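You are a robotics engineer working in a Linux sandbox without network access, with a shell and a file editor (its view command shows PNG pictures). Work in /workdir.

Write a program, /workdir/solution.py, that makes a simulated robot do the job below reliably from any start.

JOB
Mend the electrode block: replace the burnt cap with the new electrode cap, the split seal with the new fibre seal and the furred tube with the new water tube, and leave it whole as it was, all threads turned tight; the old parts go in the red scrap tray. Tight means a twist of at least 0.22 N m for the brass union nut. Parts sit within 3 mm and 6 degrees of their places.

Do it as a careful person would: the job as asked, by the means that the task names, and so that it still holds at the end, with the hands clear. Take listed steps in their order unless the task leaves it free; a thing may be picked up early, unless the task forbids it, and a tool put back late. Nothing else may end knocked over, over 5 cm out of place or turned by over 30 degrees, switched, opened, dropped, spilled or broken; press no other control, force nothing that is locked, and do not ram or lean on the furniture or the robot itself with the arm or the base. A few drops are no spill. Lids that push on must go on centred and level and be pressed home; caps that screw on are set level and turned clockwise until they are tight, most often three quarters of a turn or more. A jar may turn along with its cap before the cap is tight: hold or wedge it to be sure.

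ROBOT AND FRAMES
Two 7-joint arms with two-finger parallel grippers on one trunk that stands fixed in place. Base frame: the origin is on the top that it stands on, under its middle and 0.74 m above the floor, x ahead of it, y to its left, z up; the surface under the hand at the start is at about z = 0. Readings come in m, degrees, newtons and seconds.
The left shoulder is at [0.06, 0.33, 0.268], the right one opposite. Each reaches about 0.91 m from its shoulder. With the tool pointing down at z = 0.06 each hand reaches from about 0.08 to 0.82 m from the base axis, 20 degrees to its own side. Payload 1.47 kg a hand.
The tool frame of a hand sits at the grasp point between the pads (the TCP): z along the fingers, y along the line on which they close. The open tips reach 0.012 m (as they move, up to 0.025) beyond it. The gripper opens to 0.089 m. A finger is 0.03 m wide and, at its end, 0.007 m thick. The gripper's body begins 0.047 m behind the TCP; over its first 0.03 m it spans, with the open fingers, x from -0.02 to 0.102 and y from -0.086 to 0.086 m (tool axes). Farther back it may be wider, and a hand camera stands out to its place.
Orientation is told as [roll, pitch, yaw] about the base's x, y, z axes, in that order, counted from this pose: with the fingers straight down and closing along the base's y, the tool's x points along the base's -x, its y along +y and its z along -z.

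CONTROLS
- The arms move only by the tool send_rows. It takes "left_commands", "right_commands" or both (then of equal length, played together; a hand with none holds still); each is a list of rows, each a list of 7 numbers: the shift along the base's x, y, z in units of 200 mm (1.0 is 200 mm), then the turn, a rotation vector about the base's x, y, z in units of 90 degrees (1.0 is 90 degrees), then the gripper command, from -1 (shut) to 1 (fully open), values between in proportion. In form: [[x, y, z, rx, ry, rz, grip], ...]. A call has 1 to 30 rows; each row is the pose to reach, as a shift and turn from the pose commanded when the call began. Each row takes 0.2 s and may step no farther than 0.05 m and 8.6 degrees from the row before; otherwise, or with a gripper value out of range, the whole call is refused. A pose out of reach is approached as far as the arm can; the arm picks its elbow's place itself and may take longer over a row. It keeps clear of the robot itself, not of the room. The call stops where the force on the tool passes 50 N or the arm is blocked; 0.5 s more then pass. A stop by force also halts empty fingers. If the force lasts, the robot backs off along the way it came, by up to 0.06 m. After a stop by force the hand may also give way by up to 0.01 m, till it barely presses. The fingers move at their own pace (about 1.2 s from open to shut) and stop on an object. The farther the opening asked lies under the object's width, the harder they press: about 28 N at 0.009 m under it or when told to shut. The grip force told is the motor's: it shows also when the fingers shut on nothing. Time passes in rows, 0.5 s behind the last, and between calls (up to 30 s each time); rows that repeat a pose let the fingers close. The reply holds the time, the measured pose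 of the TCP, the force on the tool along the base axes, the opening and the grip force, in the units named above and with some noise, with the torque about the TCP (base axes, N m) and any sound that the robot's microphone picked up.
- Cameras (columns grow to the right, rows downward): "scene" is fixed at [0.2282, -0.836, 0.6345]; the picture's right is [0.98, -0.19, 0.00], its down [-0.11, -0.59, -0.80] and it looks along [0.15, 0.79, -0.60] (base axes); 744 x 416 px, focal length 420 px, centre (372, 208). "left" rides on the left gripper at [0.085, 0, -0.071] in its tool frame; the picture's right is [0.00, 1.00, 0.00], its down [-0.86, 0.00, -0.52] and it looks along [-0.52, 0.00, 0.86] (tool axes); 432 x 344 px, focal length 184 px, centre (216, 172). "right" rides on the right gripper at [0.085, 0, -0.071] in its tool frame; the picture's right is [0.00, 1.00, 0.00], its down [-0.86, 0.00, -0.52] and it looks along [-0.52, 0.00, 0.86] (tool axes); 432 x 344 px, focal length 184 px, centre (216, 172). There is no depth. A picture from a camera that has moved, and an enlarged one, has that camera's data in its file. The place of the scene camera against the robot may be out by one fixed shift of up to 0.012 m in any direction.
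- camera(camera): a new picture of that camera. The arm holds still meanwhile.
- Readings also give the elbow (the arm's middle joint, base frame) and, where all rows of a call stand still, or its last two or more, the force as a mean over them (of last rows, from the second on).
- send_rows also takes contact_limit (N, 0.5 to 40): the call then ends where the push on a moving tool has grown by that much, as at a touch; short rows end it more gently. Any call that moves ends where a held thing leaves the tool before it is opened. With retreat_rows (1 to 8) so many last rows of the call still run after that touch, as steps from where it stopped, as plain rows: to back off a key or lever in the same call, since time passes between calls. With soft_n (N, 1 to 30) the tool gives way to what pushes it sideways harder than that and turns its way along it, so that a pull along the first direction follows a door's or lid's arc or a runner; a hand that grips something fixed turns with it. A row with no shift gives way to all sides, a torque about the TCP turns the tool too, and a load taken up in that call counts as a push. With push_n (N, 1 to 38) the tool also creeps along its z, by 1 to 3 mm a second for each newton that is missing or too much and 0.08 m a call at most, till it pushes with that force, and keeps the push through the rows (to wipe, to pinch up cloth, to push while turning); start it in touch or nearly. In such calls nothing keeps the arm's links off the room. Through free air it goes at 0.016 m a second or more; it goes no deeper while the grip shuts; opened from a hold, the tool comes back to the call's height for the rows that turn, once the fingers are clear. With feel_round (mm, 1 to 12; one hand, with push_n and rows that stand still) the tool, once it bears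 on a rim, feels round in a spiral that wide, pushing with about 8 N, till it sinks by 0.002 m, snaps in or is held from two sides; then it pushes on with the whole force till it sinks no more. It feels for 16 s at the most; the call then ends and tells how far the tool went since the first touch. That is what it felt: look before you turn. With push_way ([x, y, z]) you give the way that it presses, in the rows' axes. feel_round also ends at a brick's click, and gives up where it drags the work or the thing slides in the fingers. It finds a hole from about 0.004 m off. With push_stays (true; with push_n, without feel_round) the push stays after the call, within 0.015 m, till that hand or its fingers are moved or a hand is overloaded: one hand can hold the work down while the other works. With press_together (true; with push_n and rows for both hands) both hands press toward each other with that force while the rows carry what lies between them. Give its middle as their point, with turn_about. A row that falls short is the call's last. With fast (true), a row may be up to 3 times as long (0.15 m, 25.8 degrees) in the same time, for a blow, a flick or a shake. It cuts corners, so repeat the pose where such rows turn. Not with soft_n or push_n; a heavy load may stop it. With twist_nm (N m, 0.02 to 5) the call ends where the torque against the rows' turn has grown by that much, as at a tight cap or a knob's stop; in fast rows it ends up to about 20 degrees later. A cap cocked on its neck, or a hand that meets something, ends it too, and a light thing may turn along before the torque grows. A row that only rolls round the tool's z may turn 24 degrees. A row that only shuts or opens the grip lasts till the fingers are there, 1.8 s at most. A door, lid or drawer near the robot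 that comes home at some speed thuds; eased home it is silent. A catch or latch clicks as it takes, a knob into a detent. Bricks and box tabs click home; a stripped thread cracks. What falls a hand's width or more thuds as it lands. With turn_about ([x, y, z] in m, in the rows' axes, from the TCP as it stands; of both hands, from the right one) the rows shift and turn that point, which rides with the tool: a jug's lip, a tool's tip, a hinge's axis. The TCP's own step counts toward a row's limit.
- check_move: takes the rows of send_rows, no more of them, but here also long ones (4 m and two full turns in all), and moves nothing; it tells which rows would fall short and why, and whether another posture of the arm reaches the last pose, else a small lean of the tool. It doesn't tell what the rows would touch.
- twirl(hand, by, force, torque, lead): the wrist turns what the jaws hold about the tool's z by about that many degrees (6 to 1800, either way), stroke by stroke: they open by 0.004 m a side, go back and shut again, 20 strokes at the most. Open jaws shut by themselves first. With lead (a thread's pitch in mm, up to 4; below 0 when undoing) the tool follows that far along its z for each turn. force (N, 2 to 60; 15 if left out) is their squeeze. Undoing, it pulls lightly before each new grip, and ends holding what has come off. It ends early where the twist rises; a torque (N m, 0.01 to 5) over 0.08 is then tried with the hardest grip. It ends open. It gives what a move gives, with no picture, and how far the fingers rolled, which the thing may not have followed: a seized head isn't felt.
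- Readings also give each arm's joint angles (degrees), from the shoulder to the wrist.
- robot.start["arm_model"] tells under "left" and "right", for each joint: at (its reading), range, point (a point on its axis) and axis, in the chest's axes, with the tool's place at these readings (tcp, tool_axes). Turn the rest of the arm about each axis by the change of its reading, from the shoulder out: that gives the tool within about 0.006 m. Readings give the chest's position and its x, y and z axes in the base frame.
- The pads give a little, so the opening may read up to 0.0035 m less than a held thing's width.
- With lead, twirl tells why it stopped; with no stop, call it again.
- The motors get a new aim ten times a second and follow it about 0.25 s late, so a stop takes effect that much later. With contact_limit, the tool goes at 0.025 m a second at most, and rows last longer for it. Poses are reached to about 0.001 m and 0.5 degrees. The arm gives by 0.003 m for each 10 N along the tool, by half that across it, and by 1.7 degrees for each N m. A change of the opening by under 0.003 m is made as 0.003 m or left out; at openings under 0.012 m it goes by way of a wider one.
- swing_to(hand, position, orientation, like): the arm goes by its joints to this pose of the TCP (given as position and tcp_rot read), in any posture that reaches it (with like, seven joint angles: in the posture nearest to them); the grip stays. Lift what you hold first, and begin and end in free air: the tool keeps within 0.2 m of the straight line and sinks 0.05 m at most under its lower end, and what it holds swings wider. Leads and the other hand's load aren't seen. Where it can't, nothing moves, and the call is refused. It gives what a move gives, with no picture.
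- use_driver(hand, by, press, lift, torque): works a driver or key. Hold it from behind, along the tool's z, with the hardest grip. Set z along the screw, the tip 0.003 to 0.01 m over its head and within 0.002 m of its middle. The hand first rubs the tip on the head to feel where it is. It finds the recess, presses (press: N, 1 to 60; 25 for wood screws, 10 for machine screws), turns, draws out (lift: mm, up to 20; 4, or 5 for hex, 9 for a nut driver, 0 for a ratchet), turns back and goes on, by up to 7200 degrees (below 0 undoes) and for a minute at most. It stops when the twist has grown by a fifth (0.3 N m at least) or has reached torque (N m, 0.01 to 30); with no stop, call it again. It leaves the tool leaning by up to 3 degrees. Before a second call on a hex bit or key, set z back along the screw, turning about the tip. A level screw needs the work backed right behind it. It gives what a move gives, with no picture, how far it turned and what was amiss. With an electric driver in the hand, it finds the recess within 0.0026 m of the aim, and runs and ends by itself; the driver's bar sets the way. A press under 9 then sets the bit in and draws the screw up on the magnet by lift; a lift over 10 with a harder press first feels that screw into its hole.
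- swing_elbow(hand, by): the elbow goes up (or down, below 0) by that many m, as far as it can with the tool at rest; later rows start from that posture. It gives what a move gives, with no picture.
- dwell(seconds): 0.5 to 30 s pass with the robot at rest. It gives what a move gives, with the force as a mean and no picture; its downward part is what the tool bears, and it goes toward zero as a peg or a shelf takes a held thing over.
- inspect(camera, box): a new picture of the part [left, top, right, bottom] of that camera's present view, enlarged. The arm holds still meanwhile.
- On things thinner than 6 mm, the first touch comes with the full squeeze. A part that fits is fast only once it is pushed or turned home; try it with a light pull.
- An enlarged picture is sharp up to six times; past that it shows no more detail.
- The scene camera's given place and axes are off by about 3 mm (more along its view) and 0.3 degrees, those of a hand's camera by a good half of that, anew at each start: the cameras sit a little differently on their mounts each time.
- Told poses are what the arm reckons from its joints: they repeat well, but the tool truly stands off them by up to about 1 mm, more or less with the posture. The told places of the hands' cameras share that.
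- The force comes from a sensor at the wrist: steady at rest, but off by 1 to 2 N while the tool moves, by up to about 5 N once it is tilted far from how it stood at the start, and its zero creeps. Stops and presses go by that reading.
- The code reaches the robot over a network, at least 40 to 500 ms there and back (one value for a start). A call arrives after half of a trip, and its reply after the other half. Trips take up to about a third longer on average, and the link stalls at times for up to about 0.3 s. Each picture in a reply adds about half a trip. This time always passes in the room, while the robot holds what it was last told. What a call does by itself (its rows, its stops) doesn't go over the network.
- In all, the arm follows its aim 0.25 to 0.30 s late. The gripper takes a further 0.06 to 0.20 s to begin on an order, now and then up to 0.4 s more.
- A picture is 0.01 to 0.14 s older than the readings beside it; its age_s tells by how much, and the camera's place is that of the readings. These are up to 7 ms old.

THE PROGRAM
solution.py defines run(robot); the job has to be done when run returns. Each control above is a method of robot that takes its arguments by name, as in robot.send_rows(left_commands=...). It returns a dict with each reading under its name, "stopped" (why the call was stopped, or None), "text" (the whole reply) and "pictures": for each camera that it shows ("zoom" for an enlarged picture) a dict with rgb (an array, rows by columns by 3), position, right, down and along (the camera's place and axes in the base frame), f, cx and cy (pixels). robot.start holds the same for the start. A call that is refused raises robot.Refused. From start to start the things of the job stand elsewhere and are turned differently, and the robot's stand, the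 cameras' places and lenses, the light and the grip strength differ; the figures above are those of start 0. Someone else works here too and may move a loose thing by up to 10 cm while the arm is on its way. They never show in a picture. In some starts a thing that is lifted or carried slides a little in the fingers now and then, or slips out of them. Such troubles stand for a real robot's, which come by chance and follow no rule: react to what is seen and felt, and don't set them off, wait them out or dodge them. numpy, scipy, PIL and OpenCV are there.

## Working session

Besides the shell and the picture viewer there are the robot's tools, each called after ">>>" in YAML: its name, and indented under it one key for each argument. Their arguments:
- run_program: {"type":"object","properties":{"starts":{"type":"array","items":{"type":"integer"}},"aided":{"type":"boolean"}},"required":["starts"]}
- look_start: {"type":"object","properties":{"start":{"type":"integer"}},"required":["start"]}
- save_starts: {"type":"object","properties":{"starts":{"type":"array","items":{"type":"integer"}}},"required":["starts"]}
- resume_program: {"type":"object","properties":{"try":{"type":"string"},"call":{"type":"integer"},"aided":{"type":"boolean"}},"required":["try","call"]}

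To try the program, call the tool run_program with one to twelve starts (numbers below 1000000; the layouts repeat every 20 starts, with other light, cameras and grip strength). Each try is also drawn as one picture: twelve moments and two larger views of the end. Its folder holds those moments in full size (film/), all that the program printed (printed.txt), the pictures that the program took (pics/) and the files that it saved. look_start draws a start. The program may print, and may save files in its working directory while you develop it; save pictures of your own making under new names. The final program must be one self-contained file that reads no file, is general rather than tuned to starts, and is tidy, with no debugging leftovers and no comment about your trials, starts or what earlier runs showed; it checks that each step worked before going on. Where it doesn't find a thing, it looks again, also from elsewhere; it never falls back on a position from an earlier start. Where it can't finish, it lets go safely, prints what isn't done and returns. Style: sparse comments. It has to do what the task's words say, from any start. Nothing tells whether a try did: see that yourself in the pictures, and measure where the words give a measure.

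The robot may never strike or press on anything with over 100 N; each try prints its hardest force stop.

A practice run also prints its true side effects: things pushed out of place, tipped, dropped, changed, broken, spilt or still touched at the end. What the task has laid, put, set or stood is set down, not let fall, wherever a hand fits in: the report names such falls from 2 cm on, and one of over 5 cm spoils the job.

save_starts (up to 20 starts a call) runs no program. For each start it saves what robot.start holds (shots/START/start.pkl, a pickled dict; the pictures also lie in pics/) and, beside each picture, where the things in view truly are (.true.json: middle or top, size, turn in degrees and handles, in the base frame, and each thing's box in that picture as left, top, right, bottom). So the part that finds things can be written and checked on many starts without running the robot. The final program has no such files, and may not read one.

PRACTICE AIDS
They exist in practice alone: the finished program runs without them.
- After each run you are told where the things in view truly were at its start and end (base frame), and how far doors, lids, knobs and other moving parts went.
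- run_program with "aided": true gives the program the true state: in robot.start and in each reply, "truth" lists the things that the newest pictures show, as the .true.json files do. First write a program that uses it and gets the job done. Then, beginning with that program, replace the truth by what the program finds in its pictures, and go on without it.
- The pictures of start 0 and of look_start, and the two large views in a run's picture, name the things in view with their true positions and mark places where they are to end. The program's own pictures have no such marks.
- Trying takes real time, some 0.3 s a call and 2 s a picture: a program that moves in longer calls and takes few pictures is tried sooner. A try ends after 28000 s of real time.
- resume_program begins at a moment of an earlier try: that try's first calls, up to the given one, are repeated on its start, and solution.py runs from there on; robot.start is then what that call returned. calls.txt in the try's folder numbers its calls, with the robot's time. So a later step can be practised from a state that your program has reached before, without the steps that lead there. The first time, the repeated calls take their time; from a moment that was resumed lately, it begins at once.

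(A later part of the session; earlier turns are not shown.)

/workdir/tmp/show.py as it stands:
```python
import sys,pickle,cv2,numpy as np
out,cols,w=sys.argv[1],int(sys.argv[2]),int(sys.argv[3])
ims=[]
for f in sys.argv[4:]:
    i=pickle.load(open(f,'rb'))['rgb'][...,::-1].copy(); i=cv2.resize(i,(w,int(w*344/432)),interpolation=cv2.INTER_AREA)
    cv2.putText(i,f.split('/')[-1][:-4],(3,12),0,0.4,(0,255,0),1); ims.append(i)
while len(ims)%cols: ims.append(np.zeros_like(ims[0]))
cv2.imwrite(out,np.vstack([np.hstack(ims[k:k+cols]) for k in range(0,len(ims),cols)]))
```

>>> run_program:
  starts: [2,5,10,15,17,18]
  aided: true

```text
start 2: the program ran to its end; ended at 1223 s after 680 calls; force stops 0; side effects: none; picture: runs/060_start2/film.png
truly, at the start (base frame, m): electrode shank middle [0.4, 0.105, 0.081], turned -90.0 degrees; fibre seal middle [0.3, 0.35, 0.028], turned -86.0 degrees; electrode shank middle [0.4, 0.035, 0.081], turned -90.0 degrees; water tube middle [0.426, 0.299, 0.032], turned -86.0 degrees; electrode shank middle [0.4, -0.035, 0.081], turned -90.0 degrees; electrode shank middle [0.4, -0.105, 0.081], turned -90.0 degrees; brass union nut middle [0.4, 0.105, 0.065], turned -90.0 degrees; electrode cap middle [0.197, 0.367, 0.011], turned 102.0 degrees; brass union nut middle [0.4, 0.035, 0.065], turned -90.0 degrees; electrode cap middle [0.4, 0.035, 0.117], turned -90.0 degrees; brass union nut middle [0.4, -0.035, 0.065], turned -90.0 degrees; electrode cap middle [0.4, -0.035, 0.117], turned -90.0 degrees; brass union nut middle [0.4, -0.105, 0.065], turned -90.0 degrees; electrode cap middle [0.4, -0.105, 0.117], turned -90.0 degrees; burnt cap middle [0.4, 0.105, 0.117], turned -90.0 degrees; scrap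 tray top [0.307, -0.291, 0.004], turned -110.0 degrees
truly, at the end (base frame, m): electrode shank middle [0.4, 0.105, 0.081], turned -90.0 degrees; electrode shank middle [0.4, 0.034, 0.081], turned -98.0 degrees; water tube middle [0.426, 0.299, 0.032], turned -86.0 degrees; fibre seal middle [0.405, -0.033, 0.064], turned -87.0 degrees; electrode shank middle [0.491, 0.244, 0.04], turned -80.0 degrees; electrode shank middle [0.4, -0.105, 0.081], turned -90.0 degrees; brass union nut middle [0.4, 0.105, 0.065], turned -90.0 degrees; electrode cap middle [0.4, 0.105, 0.117], turned -137.0 degrees; brass union nut middle [0.4, 0.035, 0.065], turned -48.0 degrees; electrode cap middle [0.4, 0.034, 0.117], turned -98.0 degrees; brass union nut middle [0.282, -0.036, 0.011], turned 109.0 degrees; electrode cap middle [0.491, 0.244, 0.075], turned -80.0 degrees; brass union nut middle [0.4, -0.105, 0.065], turned -90.0 degrees; electrode cap middle [0.4, -0.105, 0.117], turned -90.0 degrees; burnt cap middle [0.333, -0.263, 0.015], turned -143.0 degrees; split seal middle [0.315, -0.315, 0.006], turned -95.0 degrees
[121s c67 p21] SLIP new cap [362.1  276.15 152.86] 0.0 22.5
Trying again: own drop of the new cap.
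[149s c85 p26] NOTE slid new cap [-3.48  0.86  3.43] [-0.35 -0.22] 0.5
[231s c122 p31] SLIP nut [307.17  33.19 151.7 ] 0.0 23.0
Trying again: own drop of the nut.
[270s c142 p39] NOTE take nut [216. -55.  19.] [ 0.53 -0.85 -0.02] [122.   0.   0.]
[298s c156 p42] NOTE take nut [152. -14.  19.] [ 0.96 -0.26 -0.01] [-16.  45.   0.]
Trying again: the nut was not between the fingers.
[464s c244 p59] SLIP seal [386.71 224.28 153.  ] 0.0 22.5
Trying again: own drop of the seal.
[723s c388 p78] SLIP furred tube [400.23 -35.22 151.96] 0.0 22.9
Trying again: own drop of the furred tube.
Stopped: the furred tube was not found.
Not done: the furred tube is not replaced.
Not done: socket 3 is not closed and tight.

start 5: the program ran to its end; ended at 2011 s after 861 calls; force stops 0; side effects: none; picture: runs/060_start5/film.png
truly, at the start (base frame, m): electrode shank middle [0.4, 0.105, 0.081], turned -90.0 degrees; fibre seal middle [0.221, 0.365, 0.028], turned -85.0 degrees; electrode shank middle [0.4, 0.035, 0.081], turned -90.0 degrees; water tube middle [0.348, 0.316, 0.032], turned -85.0 degrees; electrode shank middle [0.4, -0.035, 0.081], turned -90.0 degrees; electrode shank middle [0.4, -0.105, 0.081], turned -90.0 degrees; brass union nut middle [0.4, 0.105, 0.065], turned -90.0 degrees; electrode cap middle [0.226, 0.052, 0.011], turned -164.0 degrees; brass union nut middle [0.4, 0.035, 0.065], turned -90.0 degrees; electrode cap middle [0.4, 0.035, 0.117], turned -90.0 degrees; brass union nut middle [0.4, -0.035, 0.065], turned -90.0 degrees; electrode cap middle [0.4, -0.035, 0.117], turned -90.0 degrees; brass union nut middle [0.4, -0.105, 0.065], turned -90.0 degrees; electrode cap middle [0.4, -0.105, 0.117], turned -90.0 degrees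; burnt cap middle [0.4, 0.105, 0.117], turned -90.0 degrees; scrap tray top [0.288, -0.273, 0.004], turned -108.0 degrees
truly, at the end (base frame, m): electrode shank middle [0.4, 0.105, 0.081], turned -90.0 degrees; electrode shank middle [0.4, 0.035, 0.081], turned 49.0 degrees; water tube middle [0.348, 0.316, 0.032], turned -85.0 degrees; fibre seal middle [0.4, -0.035, 0.064], turned -90.0 degrees; electrode shank middle [0.382, 0.202, 0.013], turned -73.0 degrees; electrode shank middle [0.4, -0.105, 0.081], turned -90.0 degrees; brass union nut middle [0.4, 0.105, 0.065], turned -90.0 degrees; electrode cap middle [0.4, 0.105, 0.118], turned -139.0 degrees; brass union nut middle [0.4, 0.035, 0.065], turned 12.0 degrees; electrode cap middle [0.4, 0.035, 0.117], turned 49.0 degrees; brass union nut middle [0.281, -0.037, 0.011], turned 108.0 degrees; electrode cap middle [0.347, 0.193, 0.01], turned -73.0 degrees; brass union nut middle [0.4, -0.105, 0.065], turned -90.0 degrees; electrode cap middle [0.4, -0.105, 0.117], turned -90.0 degrees; furred tube middle [0.4, -0.035, 0.056], turned -90.0 degrees
2.7] [-0.3 -0.3  2.6]
[1754s c761 p190] NOTE rake shank [368.21 180.88  26.41] [-0.09  1.    0.  ] [-0.17  0.98  0.  ] [365.5 195.7  21.8] [-1.   0.6  4.2]
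[1762s c765 p190] NOTE rake shank [368.21 180.88  26.41] [-0.09  1.    0.  ] [-0.17  0.98  0.  ] [363.7 207.7  21.8] [-1.5 -1.   2.1]
Trying again: the shank lay too close to a wall.
[1787s c774 p194] NOTE take shank [366. 202.  10.] [-0.96 -0.27 -0.07] [177.   0.   0.]
[1806s c781 p194] NOTE rake shank [365.54 201.67  25.25] [-0.09  1.    0.  ] [ 0.26 -0.97  0.  ] [367.4 199.6  22.6] [-0.9  0.   3.1]
[1814s c785 p194] NOTE rake shank [365.54 201.67  25.25] [-0.09  1.    0.  ] [ 0.26 -0.97  0.  ] [369.3 193.8  22.1] [0.4 1.  2.2]
[1822s c789 p194] NOTE rake shank [365.54 201.67  25.25] [-0.09  1.    0.  ] [ 0.26 -0.97  0.  ] [371.3 182.   22.1] [-0.7  0.2  1.6]
Trying again: the fingers met something at the shank.
[1847s c798 p198] NOTE take shank [373. 180.  11.] [-0.99 -0.14 -0.08] [169.   0.   0.]
[1861s c802 p198] NOTE rake shank [372.76 180.1   26.61] [0. 1. 0.] [-0.17  0.98  0.  ] [371.8 188.7  22.5] [-0.3 -0.7  2.8]
[1868s c806 p198] NOTE rake shank [372.76 180.1   26.61] [0. 1. 0.] [-0.17  0.98  0.  ] [371.  195.4  22. ] [-0.4  1.1  4.7]
[1876s c810 p198] NOTE rake shank [372.76 180.1   26.61] [0. 1. 0.] [-0.17  0.98  0.  ] [367.9 206.6  21.7] [ 0.1 -0.7  1.2]
Trying again: the shank lay too close to a wall.
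[1906s c820 p202] NOTE take shank [371. 200.  11.] [-0.97 -0.24 -0.09] [27.  0.  0.]
[1930s c828 p202] NOTE rake shank [371.14 199.77  27.03] [0. 1. 0.] [ 0.26 -0.97  0.  ] [374.5 197.2  22.7] [-1.3  0.   3.6]
[1938s c832 p202] NOTE rake shank [371.14 199.77  27.03] [0. 1. 0.] [ 0.26 -0.97  0.  ] [375.1 191.1  22.1] [-0.2  0.1  3.6]
[1946s c836 p202] NOTE rake shank [371.14 199.77  27.03] [0. 1. 0.] [ 0.26 -0.97  0.  ] [378.8 179.8  22.4] [ 0.3 -0.4 -0.3]
Trying again: the fingers met something at the shank.
[1972s c845 p206] NOTE take shank [378. 180.  11.] [-0.98 -0.16 -0.08] [170.   0.   0.]
[1985s c849 p206] NOTE rake shank [377.88 180.41  26.73] [0. 1. 0.] [-0.17  0.98  0.  ] [376.6 189.2  22.5] [ 0.2 -0.9  2.7]
[1993s c853 p206] NOTE rake shank [377.88 180.41  26.73] [0. 1. 0.] [-0.17  0.98  0.  ] [374.9 195.9  21.7] [-0.6  0.2  3.2]
[2000s c857 p206] NOTE rake shank [377.88 180.41  26.73] [0. 1. 0.] [-0.17  0.98  0.  ] [373.4 207.7  22. ] [-0.8 -0.2  2.2]
Stopped: the shank lay too close to a wall.
Not done: the furred tube is not replaced.
Not done: socket 3 is not closed and tight.

start 10: the program ran to its end; ended at 1912 s after 964 calls; force stops 0; side effects: none; picture: runs/060_start10/film.png
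truly, at the start (base frame, m): electrode shank middle [0.4, 0.155, 0.081], turned -90.0 degrees; fibre seal middle [0.303, 0.455, 0.028], turned -111.0 degrees; electrode shank middle [0.4, 0.085, 0.081], turned -90.0 degrees; water tube middle [0.396, 0.356, 0.032], turned -111.0 degrees; electrode shank middle [0.4, 0.015, 0.081], turned -90.0 degrees; electrode shank middle [0.4, -0.055, 0.081], turned -90.0 degrees; brass union nut middle [0.4, 0.155, 0.065], turned -90.0 degrees; electrode cap middle [0.261, 0.154, 0.011], turned 96.0 degrees; brass union nut middle [0.4, 0.085, 0.065], turned -90.0 degrees; electrode cap middle [0.4, 0.085, 0.117], turned -90.0 degrees; brass union nut middle [0.4, 0.015, 0.065], turned -90.0 degrees; electrode cap middle [0.4, 0.015, 0.117], turned -90.0 degrees; brass union nut middle [0.4, -0.055, 0.065], turned -90.0 degrees; electrode cap middle [0.4, -0.055, 0.117], turned -90.0 degrees; burnt cap middle [0.4, 0.155, 0.117], turned -90.0 degrees; scrap tray top [0.367, -0.228, 0.004], turned -82.0 degrees
truly, at the end (base frame, m): electrode shank middle [0.4, 0.155, 0.081], turned -90.0 degrees; electrode shank middle [0.4, 0.085, 0.081], turned -144.0 degrees; water tube middle [0.4, 0.015, 0.056], turned 93.0 degrees; electrode shank middle [0.4, 0.015, 0.081], turned -55.0 degrees; electrode shank middle [0.4, -0.055, 0.081], turned -90.0 degrees; brass union nut middle [0.4, 0.155, 0.065], turned -90.0 degrees; electrode cap middle [0.4, 0.155, 0.118], turned 0.0 degrees; brass union nut middle [0.4, 0.085, 0.065], turned 130.0 degrees; electrode cap middle [0.4, 0.085, 0.117], turned -144.0 degrees; brass union nut middle [0.4, 0.015, 0.065], turned -125.0 degrees; electrode cap middle [0.4, 0.015, 0.117],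 turned -55.0 degrees; brass union nut middle [0.4, -0.055, 0.065], turned -90.0 degrees; electrode cap middle [0.4, -0.055, 0.117], turned -90.0 degrees; burnt cap middle [0.421, -0.177, 0.015], turned -129.0 degrees; split seal middle [0.429, -0.225, 0.006], turned 98.0 degrees; furred tube middle [0.432, -0.228, 0.012], turned 120.0 degrees
.3 -0.2  3.6]
[1494s c736 p154] NOTE rake furred tube [ 416.17 -171.95   11.46] [-0.98 -0.17  0.  ] [0.91 0.42 0.  ] [ 413.7 -167.6   11. ] [-1.1  0.2  3.9]
[1501s c740 p154] NOTE rake furred tube [ 416.17 -171.95   11.46] [-0.98 -0.17  0.  ] [0.91 0.42 0.  ] [ 425.2 -163.7    4. ] [-0.5  0.1  3.5]
Trying again: the furred tube lay too close to a wall.
[1518s c749 p158] NOTE take furred tube [ 444. -161.    8.] [-0.09  1.    0.01] [94.  0.  0.]
[1530s c753 p158] NOTE rake furred tube [ 443.98 -160.88   12.52] [-1.   -0.09  0.  ] [1.   0.09 0.  ] [ 437.7 -161.2   11.1] [-0.8  0.9  3.4]
[1537s c757 p158] NOTE rake furred tube [ 443.98 -160.88   12.52] [-1.   -0.09  0.  ] [1.   0.09 0.  ] [ 442.9 -160.8   11.2] [-1.1  0.7  3.7]
[1544s c761 p158] NOTE rake furred tube [ 443.98 -160.88   12.52] [-1.   -0.09  0.  ] [1.   0.09 0.  ] [ 454.8 -159.1    3.8] [-1.7  1.1  3.8]
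Trying again: the furred tube lay too close to a wall.
[1564s c770 p162] NOTE take furred tube [ 472. -159.    8.] [0.01 1.   0.  ] [-92.   0.   0.]
[1577s c774 p162] NOTE rake furred tube [ 472.4  -158.91   11.92] [-1.  0.  0.] [-1.  0.  0.] [ 453.1 -159.2   11.2] [0.8 1.3 1.4]
[1584s c778 p162] NOTE rake furred tube [ 472.4  -158.91   11.92] [-1.  0.  0.] [-1.  0.  0.] [ 447.1 -158.2   11.1] [0.7 1.1 2.3]
[1591s c782 p162] NOTE rake furred tube [ 472.4  -158.91   11.92] [-1.  0.  0.] [-1.  0.  0.] [ 435.1 -158.5   11.1] [0.8 1.6 2.2]
Trying again: the furred tube lay too close to a wall.
[1608s c791 p166] NOTE take furred tube [ 451. -158.    9.] [0.01 1.   0.01] [-91.   0.   0.]
[1623s c799 p167] NOTE lowered furred tube True [-0.34 -0.64 21.92]
[1633s c804 p169] NOTE lowered furred tube True [0.25 0.09 4.12]
[1657s c819 p171] SLIP tube [434.76 244.83 152.16] 0.0 22.3
Trying again: own drop of the tube.
[1672s c827 p175] NOTE take tube [402. 278.  21.] [-0.29  0.96  0.01] [132.   0.   0.]
[1683s c831 p175] NOTE rake tube [402.17 277.56  24.79] [-1.  0.  0.] [-0.97 -0.26  0.  ] [383.  275.2  24.9] [-0.2  1.2  2.7]
[1689s c835 p175] NOTE rake tube [402.17 277.56  24.79] [-1.  0.  0.] [-0.97 -0.26  0.  ] [377.  273.1  25.4] [0.7 0.6 0.8]
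[1696s c839 p175] NOTE rake tube [402.17 277.56  24.79] [-1.  0.  0.] [-0.97 -0.26  0.  ] [366.  270.6  25.5] [ 0.2 -0.6  3. ]
Trying again: the tube lay too close to a wall.
[1710s c846 p178] NOTE take tube [378. 288.  22.] [-0.29  0.96 -0.  ] [113.   0.   0.]
[1740s c862 p181] NOTE take tube [281. 215.   2.] [0.67 0.74 0.01] [48. 45.  0.]
The block is mended.

start 15: the program ran to its end; ended at 1439 s after 622 calls; force stops 0; side effects: none; picture: runs/060_start15/film.png
truly, at the start (base frame, m): electrode shank middle [0.4, -0.095, 0.081], turned -90.0 degrees; fibre seal middle [0.179, 0.122, 0.028], turned -79.0 degrees; electrode shank middle [0.4, -0.165, 0.081], turned -90.0 degrees; water tube middle [0.311, 0.087, 0.032], turned -79.0 degrees; electrode shank middle [0.4, -0.235, 0.081], turned -90.0 degrees; electrode shank middle [0.4, -0.305, 0.081], turned -90.0 degrees; brass union nut middle [0.4, -0.095, 0.065], turned -90.0 degrees; electrode cap middle [0.229, -0.222, 0.011], turned -137.0 degrees; brass union nut middle [0.4, -0.165, 0.065], turned -90.0 degrees; electrode cap middle [0.4, -0.165, 0.117], turned -90.0 degrees; brass union nut middle [0.4, -0.235, 0.065], turned -90.0 degrees; electrode cap middle [0.4, -0.235, 0.117], turned -90.0 degrees; brass union nut middle [0.4, -0.305, 0.065], turned -90.0 degrees; electrode cap middle [0.4, -0.305, 0.117], turned -90.0 degrees; burnt cap middle [0.4, -0.095, 0.117], turned -90.0 degrees; scrap tray top [0.36, -0.539, 0.004], turned -113.0 degrees
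truly, at the end (base frame, m): electrode shank middle [0.4, -0.095, 0.081], turned -90.0 degrees; electrode shank middle [0.4, -0.166, 0.081], turned -98.0 degrees; water tube middle [0.374, -0.013, 0.004], turned 103.0 degrees; fibre seal middle [0.4, -0.235, 0.064], turned -90.0 degrees; electrode shank middle [0.379, 0.06, 0.04], turned -107.0 degrees; electrode shank middle [0.4, -0.305, 0.081], turned -90.0 degrees; brass union nut middle [0.4, -0.095, 0.065], turned -90.0 degrees; electrode cap middle [0.4, -0.095, 0.117], turned -24.0 degrees; brass union nut middle [0.4, -0.165, 0.065], turned 145.0 degrees; electrode cap middle [0.4, -0.166, 0.117], turned -98.0 degrees; brass union nut middle [0.282, -0.168, 0.011], turned 112.0 degrees; electrode cap middle [0.379, 0.06, 0.075], turned -107.0 degrees; brass union nut middle [0.4, -0.305, 0.065], turned -90.0 degrees; electrode cap middle [0.4, -0.305, 0.117], turned -90.0 degrees; burnt cap middle [0.358, -0.577, 0.015], turned 141.0 degrees; split seal middle [0.38, -0.526, 0.006], turned 148.0 degrees
01] [32.  0.  0.]
[1250s c540 p103] NOTE rake tube [374.02 -13.18   8.08] [ 0.17 -0.98  0.  ] [ 0.26 -0.97  0.  ] [379.1 -31.5  11.5] [-1.5  1.2  3. ]
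[1258s c544 p103] NOTE rake tube [374.02 -13.18   8.08] [ 0.17 -0.98  0.  ] [ 0.26 -0.97  0.  ] [378.7 -34.8  11.6] [-4.1  6.8  4.7]
[1266s c548 p103] NOTE rake tube [374.02 -13.18   8.08] [ 0.17 -0.98  0.  ] [ 0.26 -0.97  0.  ] [379.9 -37.4  11.5] [-11.7  24.9   8.6]
Trying again: the tube lay too close to a wall.
[1272s c550 p103] NOTE short [378.4 -25.  190.1] [374.02 -13.18 178.  ] [ 31.5   3.4  16.8 119.7  -1.1  56.5  90.8]
[1284s c558 p106] NOTE take tube [374. -13.   3.] [ 0.97  0.22 -0.02] [32.  0.  0.]
[1303s c563 p106] NOTE rake tube [374.17 -12.78   7.59] [ 0.17 -0.98  0.  ] [ 0.26 -0.97  0.  ] [378.1 -31.1  11.7] [-0.4  1.6  2.3]
[1310s c567 p106] NOTE rake tube [374.17 -12.78   7.59] [ 0.17 -0.98  0.  ] [ 0.26 -0.97  0.  ] [379.3 -33.9  11.7] [-5.1  9.9  7.6]
[1318s c571 p106] NOTE rake tube [374.17 -12.78   7.59] [ 0.17 -0.98  0.  ] [ 0.26 -0.97  0.  ] [380.3 -36.6  11.7] [-10.3  22.    6.7]
Trying again: the tube lay too close to a wall.
[1324s c573 p106] NOTE short [378.2 -25.5 190.8] [374.17 -12.78 178.  ] [ 31.7   3.4  16.6 119.5  -0.6  56.7  90.8]
[1339s c581 p109] NOTE take tube [374. -13.   3.] [ 0.97  0.22 -0.01] [32.  0.  0.]
[1357s c586 p109] NOTE rake tube [374.12 -12.79   7.61] [ 0.17 -0.98  0.  ] [ 0.26 -0.97  0.  ] [378.4 -30.8  11.6] [-0.6  1.2  2.4]
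[1365s c590 p109] NOTE rake tube [374.12 -12.79   7.61] [ 0.17 -0.98  0.  ] [ 0.26 -0.97  0.  ] [379.1 -34.5  11.6] [-4.7  7.7  5.9]
[1373s c594 p109] NOTE rake tube [374.12 -12.79   7.61] [ 0.17 -0.98  0.  ] [ 0.26 -0.97  0.  ] [380.2 -37.   11.7] [-10.6  22.4   7. ]
Trying again: the tube lay too close to a wall.
[1379s c596 p109] NOTE short [377.9 -24.9 188.4] [374.12 -12.79 178.  ] [ 31.5   3.6  16.8 119.6  -1.   56.6  91. ]
[1392s c604 p112] NOTE take tube [374. -13.   3.] [ 0.97  0.22 -0.01] [32.  0.  0.]
[1410s c609 p112] NOTE rake tube [374.07 -12.75   7.48] [ 0.17 -0.98  0.  ] [ 0.26 -0.97  0.  ] [379.2 -30.9  11.6] [-1.9  2.6  4.9]
[1418s c613 p112] NOTE rake tube [374.07 -12.75   7.48] [ 0.17 -0.98  0.  ] [ 0.26 -0.97  0.  ] [379.9 -34.2  11.6] [-4.   6.7  5.6]
[1426s c617 p112] NOTE rake tube [374.07 -12.75   7.48] [ 0.17 -0.98  0.  ] [ 0.26 -0.97  0.  ] [379.9 -37.1  11.6] [-10.2  22.2   7.1]
Stopped: the tube lay too close to a wall.
Not done: the furred tube is not replaced.
Not done: socket 3 is not closed and tight.

start 17: the program ran to its end; ended at 1067 s after 575 calls; force stops 0; side effects: none; picture: runs/060_start17/film.png
truly, at the start (base frame, m): electrode shank middle [0.4, 0.205, 0.081], turned -90.0 degrees; fibre seal middle [0.306, 0.448, 0.028], turned -78.0 degrees; electrode shank middle [0.4, 0.135, 0.081], turned -90.0 degrees; water tube middle [0.438, 0.414, 0.032], turned -78.0 degrees; electrode shank middle [0.4, 0.065, 0.081], turned -90.0 degrees; electrode shank middle [0.4, -0.005, 0.081], turned -90.0 degrees; brass union nut middle [0.4, 0.205, 0.065], turned -90.0 degrees; electrode cap middle [0.568, 0.096, 0.011], turned -82.0 degrees; brass union nut middle [0.4, 0.135, 0.065], turned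 -90.0 degrees; electrode cap middle [0.4, 0.135, 0.117], turned -90.0 degrees; brass union nut middle [0.4, 0.065, 0.065], turned -90.0 degrees; electrode cap middle [0.4, 0.065, 0.117], turned -90.0 degrees; brass union nut middle [0.4, -0.005, 0.065], turned -90.0 degrees; electrode cap middle [0.4, -0.005, 0.117], turned -90.0 degrees; burnt cap middle [0.4, 0.205, 0.117], turned -90.0 degrees; scrap tray top [0.226, -0.218, 0.004], turned -58.0 degrees
truly, at the end (base frame, m): electrode shank middle [0.4, 0.205, 0.081], turned -90.0 degrees; electrode shank middle [0.4, 0.134, 0.081], turned -99.0 degrees; water tube middle [0.4, 0.065, 0.056], turned 7.0 degrees; fibre seal middle [0.4, 0.064, 0.064], turned -90.0 degrees; electrode shank middle [0.4, 0.065, 0.081], turned 152.0 degrees; electrode shank middle [0.4, -0.005, 0.081], turned -90.0 degrees; brass union nut middle [0.4, 0.205, 0.065], turned -90.0 degrees; electrode cap middle [0.4, 0.205, 0.117], turned -84.0 degrees; brass union nut middle [0.4, 0.135, 0.065], turned 123.0 degrees; electrode cap middle [0.4, 0.134, 0.117], turned -99.0 degrees; brass union nut middle [0.4, 0.065, 0.065], turned 128.0 degrees; electrode cap middle [0.4, 0.065, 0.117], turned 152.0 degrees; brass union nut middle [0.4, -0.005, 0.065], turned -90.0 degrees; electrode cap middle [0.4, -0.005, 0.117], turned -90.0 degrees; grey parts board middle [0.402, 0.437, 0.013], turned -78.0 degrees
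[68s c36 p10] SLIP burnt cap [375.76  12.55 170.23] 0.0 22.4
Trying again: own drop of the burnt cap.
[101s c55 p19] NOTE take burnt cap [522.  23.  10.] [ 0.25 -0.12 -0.96] [-33.   0.   0.]
[176s c105 p30] SLIP new cap [541.74 115.6  151.84] 0.0 23.2
Trying again: own drop of the new cap.
[204s c120 p37] NOTE take new cap [484. 180.  10.] [-0.72 -0.68 -0.18] [-129.    0.    0.]
[238s c138 p40] NOTE take new cap [283. 228.   8.] [-0.63 -0.76 -0.15] [-131.   45.    0.]
[448s c239 p57] SLIP seal [408.32 215.33 153.07] 0.0 22.5
Trying again: own drop of the seal.
[486s c258 p66] NOTE take seal [412. 306.  11.] [ 0.14 -0.7   0.7 ] [-79.   0.   0.]
[511s c265 p66] NOTE lowered seal True [ 0.44 -0.59  3.88]
[802s c434 p85] SLIP tube [438.86 413.28 131.05] 0.0 23.1
Trying again: own drop of the tube.
[817s c444 p90] NOTE take tube [400. 415.  21.] [-0.97  0.25 -0.01] [169.   0.   0.]
[848s c461 p93] NOTE take tube [282. 228.   3.] [0.64 0.77 0.01] [-130.   45.    0.]
[933s c497 p98] SLIP shank [442.44 121.98 151.76] 0.0 20.5
Trying again: own drop of the shank.
The block is mended.

start 18: the program ran to its end; ended at 942 s after 433 calls; force stops 0; side effects: none; picture: runs/060_start18/film.png
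truly, at the start (base frame, m): electrode shank middle [0.4, 0.055, 0.081], turned -90.0 degrees; fibre seal middle [0.318, 0.276, 0.028], turned -74.0 degrees; electrode shank middle [0.4, -0.015, 0.081], turned -90.0 degrees; water tube middle [0.452, 0.253, 0.032], turned -74.0 degrees; electrode shank middle [0.4, -0.085, 0.081], turned -90.0 degrees; electrode shank middle [0.4, -0.155, 0.081], turned -90.0 degrees; brass union nut middle [0.4, 0.055, 0.065], turned -90.0 degrees; electrode cap middle [0.29, 0.096, 0.011], turned 98.0 degrees; brass union nut middle [0.4, -0.015, 0.065], turned -90.0 degrees; electrode cap middle [0.4, -0.015, 0.117], turned -90.0 degrees; brass union nut middle [0.4, -0.085, 0.065], turned -90.0 degrees; electrode cap middle [0.4, -0.085, 0.117], turned -90.0 degrees; brass union nut middle [0.4, -0.155, 0.065], turned -90.0 degrees; electrode cap middle [0.4, -0.155, 0.117], turned -90.0 degrees; burnt cap middle [0.4, 0.055, 0.117], turned -90.0 degrees; scrap tray top [0.221, -0.124, 0.004], turned -105.0 degrees
truly, at the end (base frame, m): electrode shank middle [0.4, 0.055, 0.081], turned -90.0 degrees; water tube middle [0.4, -0.015, 0.056], turned -91.0 degrees; fibre seal middle [0.318, 0.276, 0.028], turned -74.0 degrees; electrode shank middle [0.277, -0.057, 0.013], turned 92.0 degrees; water tube middle [0.452, 0.253, 0.032], turned -74.0 degrees; electrode shank middle [0.4, -0.085, 0.081], turned -90.0 degrees; electrode shank middle [0.4, -0.155, 0.081], turned -90.0 degrees; brass union nut middle [0.4, 0.055, 0.065], turned -90.0 degrees; electrode cap middle [0.4, 0.055, 0.118], turned -67.0 degrees; brass union nut middle [0.286, 0.024, 0.011], turned 124.0 degrees; electrode cap middle [0.313, -0.056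, 0.01], turned 92.0 degrees; brass union nut middle [0.4, -0.085, 0.065], turned -90.0 degrees; electrode cap middle [0.4, -0.085, 0.117], turned -90.0 degrees; brass union nut middle [0.4, -0.155, 0.065], turned -90.0 degrees; electrode cap middle [0.4, -0.155, 0.117], turned -90.0 degrees; burnt cap middle [0.236, -0.117, 0.014], turned 26.0 degrees
2.2] [0.7 0.2 2.3]
[705s c331 p71] NOTE rake shank [289.64  -9.14  28.04] [0.26 0.97 0.  ] [-0.17 -0.98  0.  ] [287.  -30.9  22.7] [ 0.1 -0.4  4.2]
Trying again: the shank lay too close to a wall.
[726s c339 p74] NOTE take shank [288. -27.  12.] [ 0.99 -0.1  -0.09] [-8.  0.  0.]
[738s c343 p74] NOTE rake shank [287.51 -27.34  27.82] [0.26 0.97 0.  ] [-0.09 -1.    0.  ] [289.  -31.6  22.5] [0.2 0.1 3.8]
[745s c347 p74] NOTE rake shank [287.51 -27.34  27.82] [0.26 0.97 0.  ] [-0.09 -1.    0.  ] [288.1 -37.5  22.7] [0.2 0.4 4.6]
[752s c351 p74] NOTE rake shank [287.51 -27.34  27.82] [0.26 0.97 0.  ] [-0.09 -1.    0.  ] [286.4 -48.7  22. ] [0.1 1.4 3.1]
Trying again: the shank lay too close to a wall.
[777s c361 p78] NOTE take shank [287. -46.  11.] [ 1.   -0.02 -0.09] [-4.  0.  0.]
[789s c365 p78] NOTE rake shank [286.66 -45.64  26.76] [0.26 0.97 0.  ] [0. 1. 0.] [287.1 -37.2  22.5] [-0.6 -0.4  3.5]
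[796s c369 p78] NOTE rake shank [286.66 -45.64  26.76] [0.26 0.97 0.  ] [0. 1. 0.] [287.3 -31.4  22.2] [1.3 0.2 2.6]
[803s c373 p78] NOTE rake shank [286.66 -45.64  26.76] [0.26 0.97 0.  ] [0. 1. 0.] [287.8 -18.9  21.9] [1.1 0.4 3.5]
Trying again: the shank lay too close to a wall.
[829s c383 p82] NOTE take shank [287. -19.  11.] [ 0.98 -0.17 -0.08] [-12.   0.   0.]
[841s c387 p82] NOTE rake shank [287.16 -18.86  26.64] [0.26 0.97 0.  ] [-0.17 -0.98  0.  ] [288.4 -23.7  22.6] [-1.4  0.   3.3]
[848s c391 p82] NOTE rake shank [287.16 -18.86  26.64] [0.26 0.97 0.  ] [-0.17 -0.98  0.  ] [286.3 -28.8  22. ] [ 1.  -1.4  2.5]
[855s c395 p82] NOTE rake shank [287.16 -18.86  26.64] [0.26 0.97 0.  ] [-0.17 -0.98  0.  ] [285.9 -40.7  22. ] [ 1.1 -0.3  3.1]
Trying again: the shank lay too close to a wall.
[874s c402 p85] NOTE take shank [285. -38.  11.] [ 1.   -0.06 -0.08] [6. 0. 0.]
Trying again: the fingers met something at the shank.
[901s c413 p89] NOTE take shank [285. -38.  12.] [ 1.   -0.06 -0.08] [-14.   0.   0.]
[919s c420 p89] NOTE rake shank [284.53 -38.13  27.15] [0.26 0.97 0.  ] [-0.09 -1.    0.  ] [286.  -41.2  22.5] [-0.7 -0.4  2. ]
[926s c424 p89] NOTE rake shank [284.53 -38.13  27.15] [0.26 0.97 0.  ] [-0.09 -1.    0.  ] [284.5 -47.7  22.4] [-0.9  0.6  5.2]
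[933s c428 p89] NOTE rake shank [284.53 -38.13  27.15] [0.26 0.97 0.  ] [-0.09 -1.    0.  ] [284.3 -60.   21.9] [-0.2  0.7  3. ]
Stopped: the fingers met something at the shank.
Not done: the split seal is not replaced.
Not done: the furred tube is not replaced.
Not done: socket 2 is not closed and tight.
```

```bash
cd /workdir
for s in 2 5 15 18; do echo == $s; grep 'SLIP' runs/060_start$s/log.txt | tail -1; grep -v 'hyp\|colour' runs/060_start$s/log.txt | tac | sed '/SLIP/q' | tac | head -9 | cut -c1-190; done; ls runs/060_start2 | sed -n 78,86p | tr '\n' ' '
```

```text
== 2
[723s c388 p78] SLIP furred tube [400.23 -35.22 151.96] 0.0 22.9
[723s c388 p78] SLIP furred tube [400.23 -35.22 151.96] 0.0 22.9
[726s c392 p80] locate [394.75 -38.39  29.66] off [-5.55 -3.    0.  ] q 0.33
[729s c396 p82] recognise furred tube [400.16 -35.23  66.  ] (array([381.84, -34.46,  65.02]), array([0.97, 0.19, 0.12]), np.float64(0.6039847314812755))
[744s c403 p85] recognise furred tube [452.79 -17.12   4.  ] (array([403.67, -33.55,  60.62]), array([0.58, 0.03, 0.82]), np.float64(0.6756002339329383))
[756s c412 p88] recognise furred tube [284.04 -57.87   4.  ] None
[769s c420 p91] recognise furred tube [299.48 -24.38   4.  ] None
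[780s c428 p94] recognise furred tube [421.82 -21.95  50.  ] (array([399.84, -33.38,  53.89]), array([ 0.48, -0.05,  0.87]), np.float64(0.6383674448487735))
[822s c448 p100] recognise furred tube [449.94 -76.19   4.  ] None
[837s c456 p103] recognise furred tube [430.93  84.13  16.  ] None
== 5
[1126s c513 p110] SLIP shank [412.59 260.7  151.27] 0.0 21.2
[1126s c513 p110] SLIP shank [412.59 260.7  151.27] 0.0 21.2
[1131s c518 p112] locate [412.55 254.48   5.99] off [ 0.35 -6.59 -0.01] q 0.06
[1137s c522 p114] recognise shank [412.59 260.8   32.  ] None
[1169s c533 p118] recognise shank [367.46 205.18  14.  ] (array([405.8 , 218.29,  10.07]), array([-0.93, -0.34, -0.1 ]), np.float64(0.7366159765172846))
[1179s c535 p119] locate [406.74 217.43   9.93] off [ 0.94 -0.85 -0.14] q 0.32
[1193s c543 p122] recognise shank [406.28 -36.67  76.  ] None
[1215s c551 p125] recognise shank [410.67 -66.66  60.  ] None
[1259s c569 p130] recognise shank [414.43 -10.5   60.  ] None
[1270s c573 p132] recognise shank [382.08 -26.06  60.  ] None
== 15
[914s c402 p73] SLIP tube [ 387.57 -118.71  152.05] 0.0 22.8
[914s c402 p73] SLIP tube [ 387.57 -118.71  152.05] 0.0 22.8
[921s c408 p76] recognise tube [ 387.57 -118.71   50.  ] (array([345.39, -94.33,   6.06]), array([0.43, 0.08, 0.9 ]), np.float64(0.6795714334867619))
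[940s c415 p79] recognise tube [353.6  -94.43  16.  ] (array([344.87, -95.4 ,   6.87]), array([0.3 , 0.15, 0.94]), np.float64(0.6344667976211618))
[948s c419 p81] recognise tube [ 367.91 -156.56   16.  ] (array([ 345.26, -164.64,    4.13]), array([0.37, 0.16, 0.91]), np.float64(0.68283309382421))
[955s c423 p83] recognise tube [ 337.11 -162.58    4.  ] (array([ 348.82, -162.79,    9.64]), array([-0.31, -0.19,  0.93]), np.float64(0.6435385073519048))
[964s c427 p85] recognise tube [ 464.35 -131.38    4.  ] (array([ 450.22, -116.88,    3.68]), array([-0.,  1., -0.]), np.float64(0.6419641762344461))
[972s c431 p87] recognise tube [372.57 -25.74   4.  ] (array([351.67, -30.96,   3.43]), array([ 0.97,  0.22, -0.02]), np.float64(0.8757854263616514))
[985s c434 p88] locate [351.88 -30.83   3.47] off [0.21 0.14 0.04] q 0.79
[985s c434 p88] NOTE take tube [377. -25.   3.] [ 0.97  0.22 -0.02] [17.  0.  0.]
== 18
[474s c232 p51] SLIP shank [423.65  13.02 152.21] 0.0 21.0
[474s c232 p51] SLIP shank [423.65  13.02 152.21] 0.0 21.0
[479s c238 p54] recognise shank [423.6   13.07  60.  ] None
[516s c252 p59] recognise shank [287.45 -43.46  14.  ] (array([249.65, -33.91,  14.91]), array([ 0.99, -0.05, -0.1 ]), np.float64(0.828028517562919))
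[530s c255 p60] locate [249.87 -34.03  15.28] off [ 0.22 -0.12  0.37] q 0.49
[530s c255 p60] NOTE take shank [290. -36.  11.] [ 0.99 -0.05 -0.1 ] [-3.  0.  0.]
[542s c259 p60] NOTE rake shank [289.6  -36.15  27.28] [0.26 0.97 0.  ] [0.09 1.   0.  ] [290.6 -27.6  22.4] [-1.  -0.8  2.9]
[549s c263 p60] NOTE rake shank [289.6  -36.15  27.28] [0.26 0.97 0.  ] [0.09 1.   0.  ] [291.1 -21.3  22.1] [-0.2  0.4  2.5]
[556s c267 p60] NOTE rake shank [289.6  -36.15  27.28] [0.26 0.97 0.  ] [0.09 1.   0.  ] [293.  -10.3  22.6] [ 0.5 -0.1  3.8]
[567s c274 p63] recognise shank [289.6  -36.15  14.  ] (array([251.76,  -8.44,  14.56]), array([ 0.98, -0.17, -0.08]), np.float64(0.8291312889337175))
077_service.pkl 078_confirm.pkl 079_catch.pkl 080_confirm.pkl 081_both_sides.pkl 082_both_sides.pkl 083_leads.pkl 084_both_sides.pkl 085_both_sides.pkl 
```

```bash
cd /workdir && grep -v 'hyp\|colour' runs/060_start5/log.txt | tac | sed '/SLIP/q' | tac | grep 'take' | head -3 | cut -c1-150; python tmp/show.py tmp/a.png 4 380 runs/060_start2/08[0-2]_*.pkl runs/060_start2/085_*.pkl runs/060_start5/11[7-9]_*.pkl runs/060_start5/193_*.pkl runs/060_start15/08[6-8]_*.pkl runs/060_start15/101_*.pkl runs/060_start18/05[89]_*.pkl runs/060_start18/06[02]_*.pkl;  sed -n '/^40[0-6] \|^41[2-8] /p' runs/060_start18/moves.txt | cut -c1-230
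```

```text
[1504s c667 p174] NOTE take shank [355. 206.  15.] [-0.94 -0.31 -0.12] [17.  0.  0.]
[1570s c691 p178] NOTE take shank [364. 191.  10.] [-0.97 -0.24 -0.07] [15.  0.  0.]
[1600s c702 p182] NOTE take shank [364. 191.  10.] [-0.97 -0.24 -0.07] [20.  0.  0.]
401 874.0 l send<follow<follow<travel (30, ([ -3.25, -18.65, -82.79])) {} -> [284.4 -38.   94.8] [0.  0.1 6.4] F [-0.4 -0.6 -0.9] w 0.0357 0.0 j [  41    5   18  136   -2   40 -113] 
403 876.3 l send<follow<follow<move (6, ([  9.19,   1.23, -25.4 ])) {'contact_limit': 6} -> [292.7 -36.4  70.1] [0.  0.1 6.5] F [-0.1 -0.3 -0.4] w 0.0357 0.0 j [  41    9   17  136   -4   36 -113] 
404 878.1 l send<follow<follow<move (9, ([  0.89,  -0.37, -40.98])) {'contact_limit': 6} -> [293.9 -36.5  51.2] [-0.1  0.1  6.4] F [-0.3 -0.4 -0.4] w 0.0357 0.0 j [  41   12   16  136   -6   33 -112] stopped in row 6 (left hand): 
405 881.2 l send<follow<follow<travel (12, ([-95.56, -49.72, 168.8 ])) {} -> [198.  -86.9 220.5] [ -0.1  -0.5 -27. ] F [ 0.  -0.3 -0.5] w 0.0605 0.1 j [  47   -6   24  124    2   61 -137] 
412 901.4 l send<follow<follow<travel (3, ([  0.8 ,   0.48, -81.62])) {} -> [284.2 -38.2  96.2] [  0.3  -0.2 -13.5] F [-0.3 -0.3 -0.4] w 0.0357 0.0 j [  38    5   20  135   -3   40 -132] 
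414 903.7 l send<follow<follow<move (6, ([  0.33,   0.07, -26.8 ])) {'contact_limit': 6} -> [284.7 -37.8  69.1] [  0.1   0.2 -13.4] F [-0.1 -0.5 -0.6] w 0.0357 0.1 j [  38    9   20  136   -5   36 -131] 
415 905.5 l send<follow<follow<move (8, ([ -0.17,  -0.33, -39.14])) {'contact_limit': 6} -> [285.3 -38.6  51.2] [ -0.6  -0.1 -14. ] F [-0.1 -0.2  0. ] w 0.0357 0.0 j [  38   11   20  137   -6   32 -131] stopped in row 6 (left hand
416 906.6 l send<follow<follow<move (2, ([-0.77,  0.47, 45.36])) {} -> [283.  -37.3  96.4] [  0.2   0.1 -13.6] F [-0.2 -0.6 -1.2] w 0.0357 0.1 j [  38    5   21  136   -3   40 -133] 
417 911.2 l send<follow<follow<travel (19, ([ 2.81,  1.93, 15.75])) {} -> [286.4 -35.8 112.3] [ 0.3 -0.1 76.8] F [-0.2 -0.4 -0.5] w 0.0 21.7 j [ 33   3  25 135  -2  43 -44] 
418 914.0 l send<follow<follow<move (11, ([ -0.59,   0.43, -53.75])) {'contact_limit': 6} -> [286.1 -35.8  58.6] [ 0.3  0.  76.8] F [-0.2 -0.6 -0.5] w 0.0 22.6 j [ 34  11  24 137  -7  34 -40] 
```

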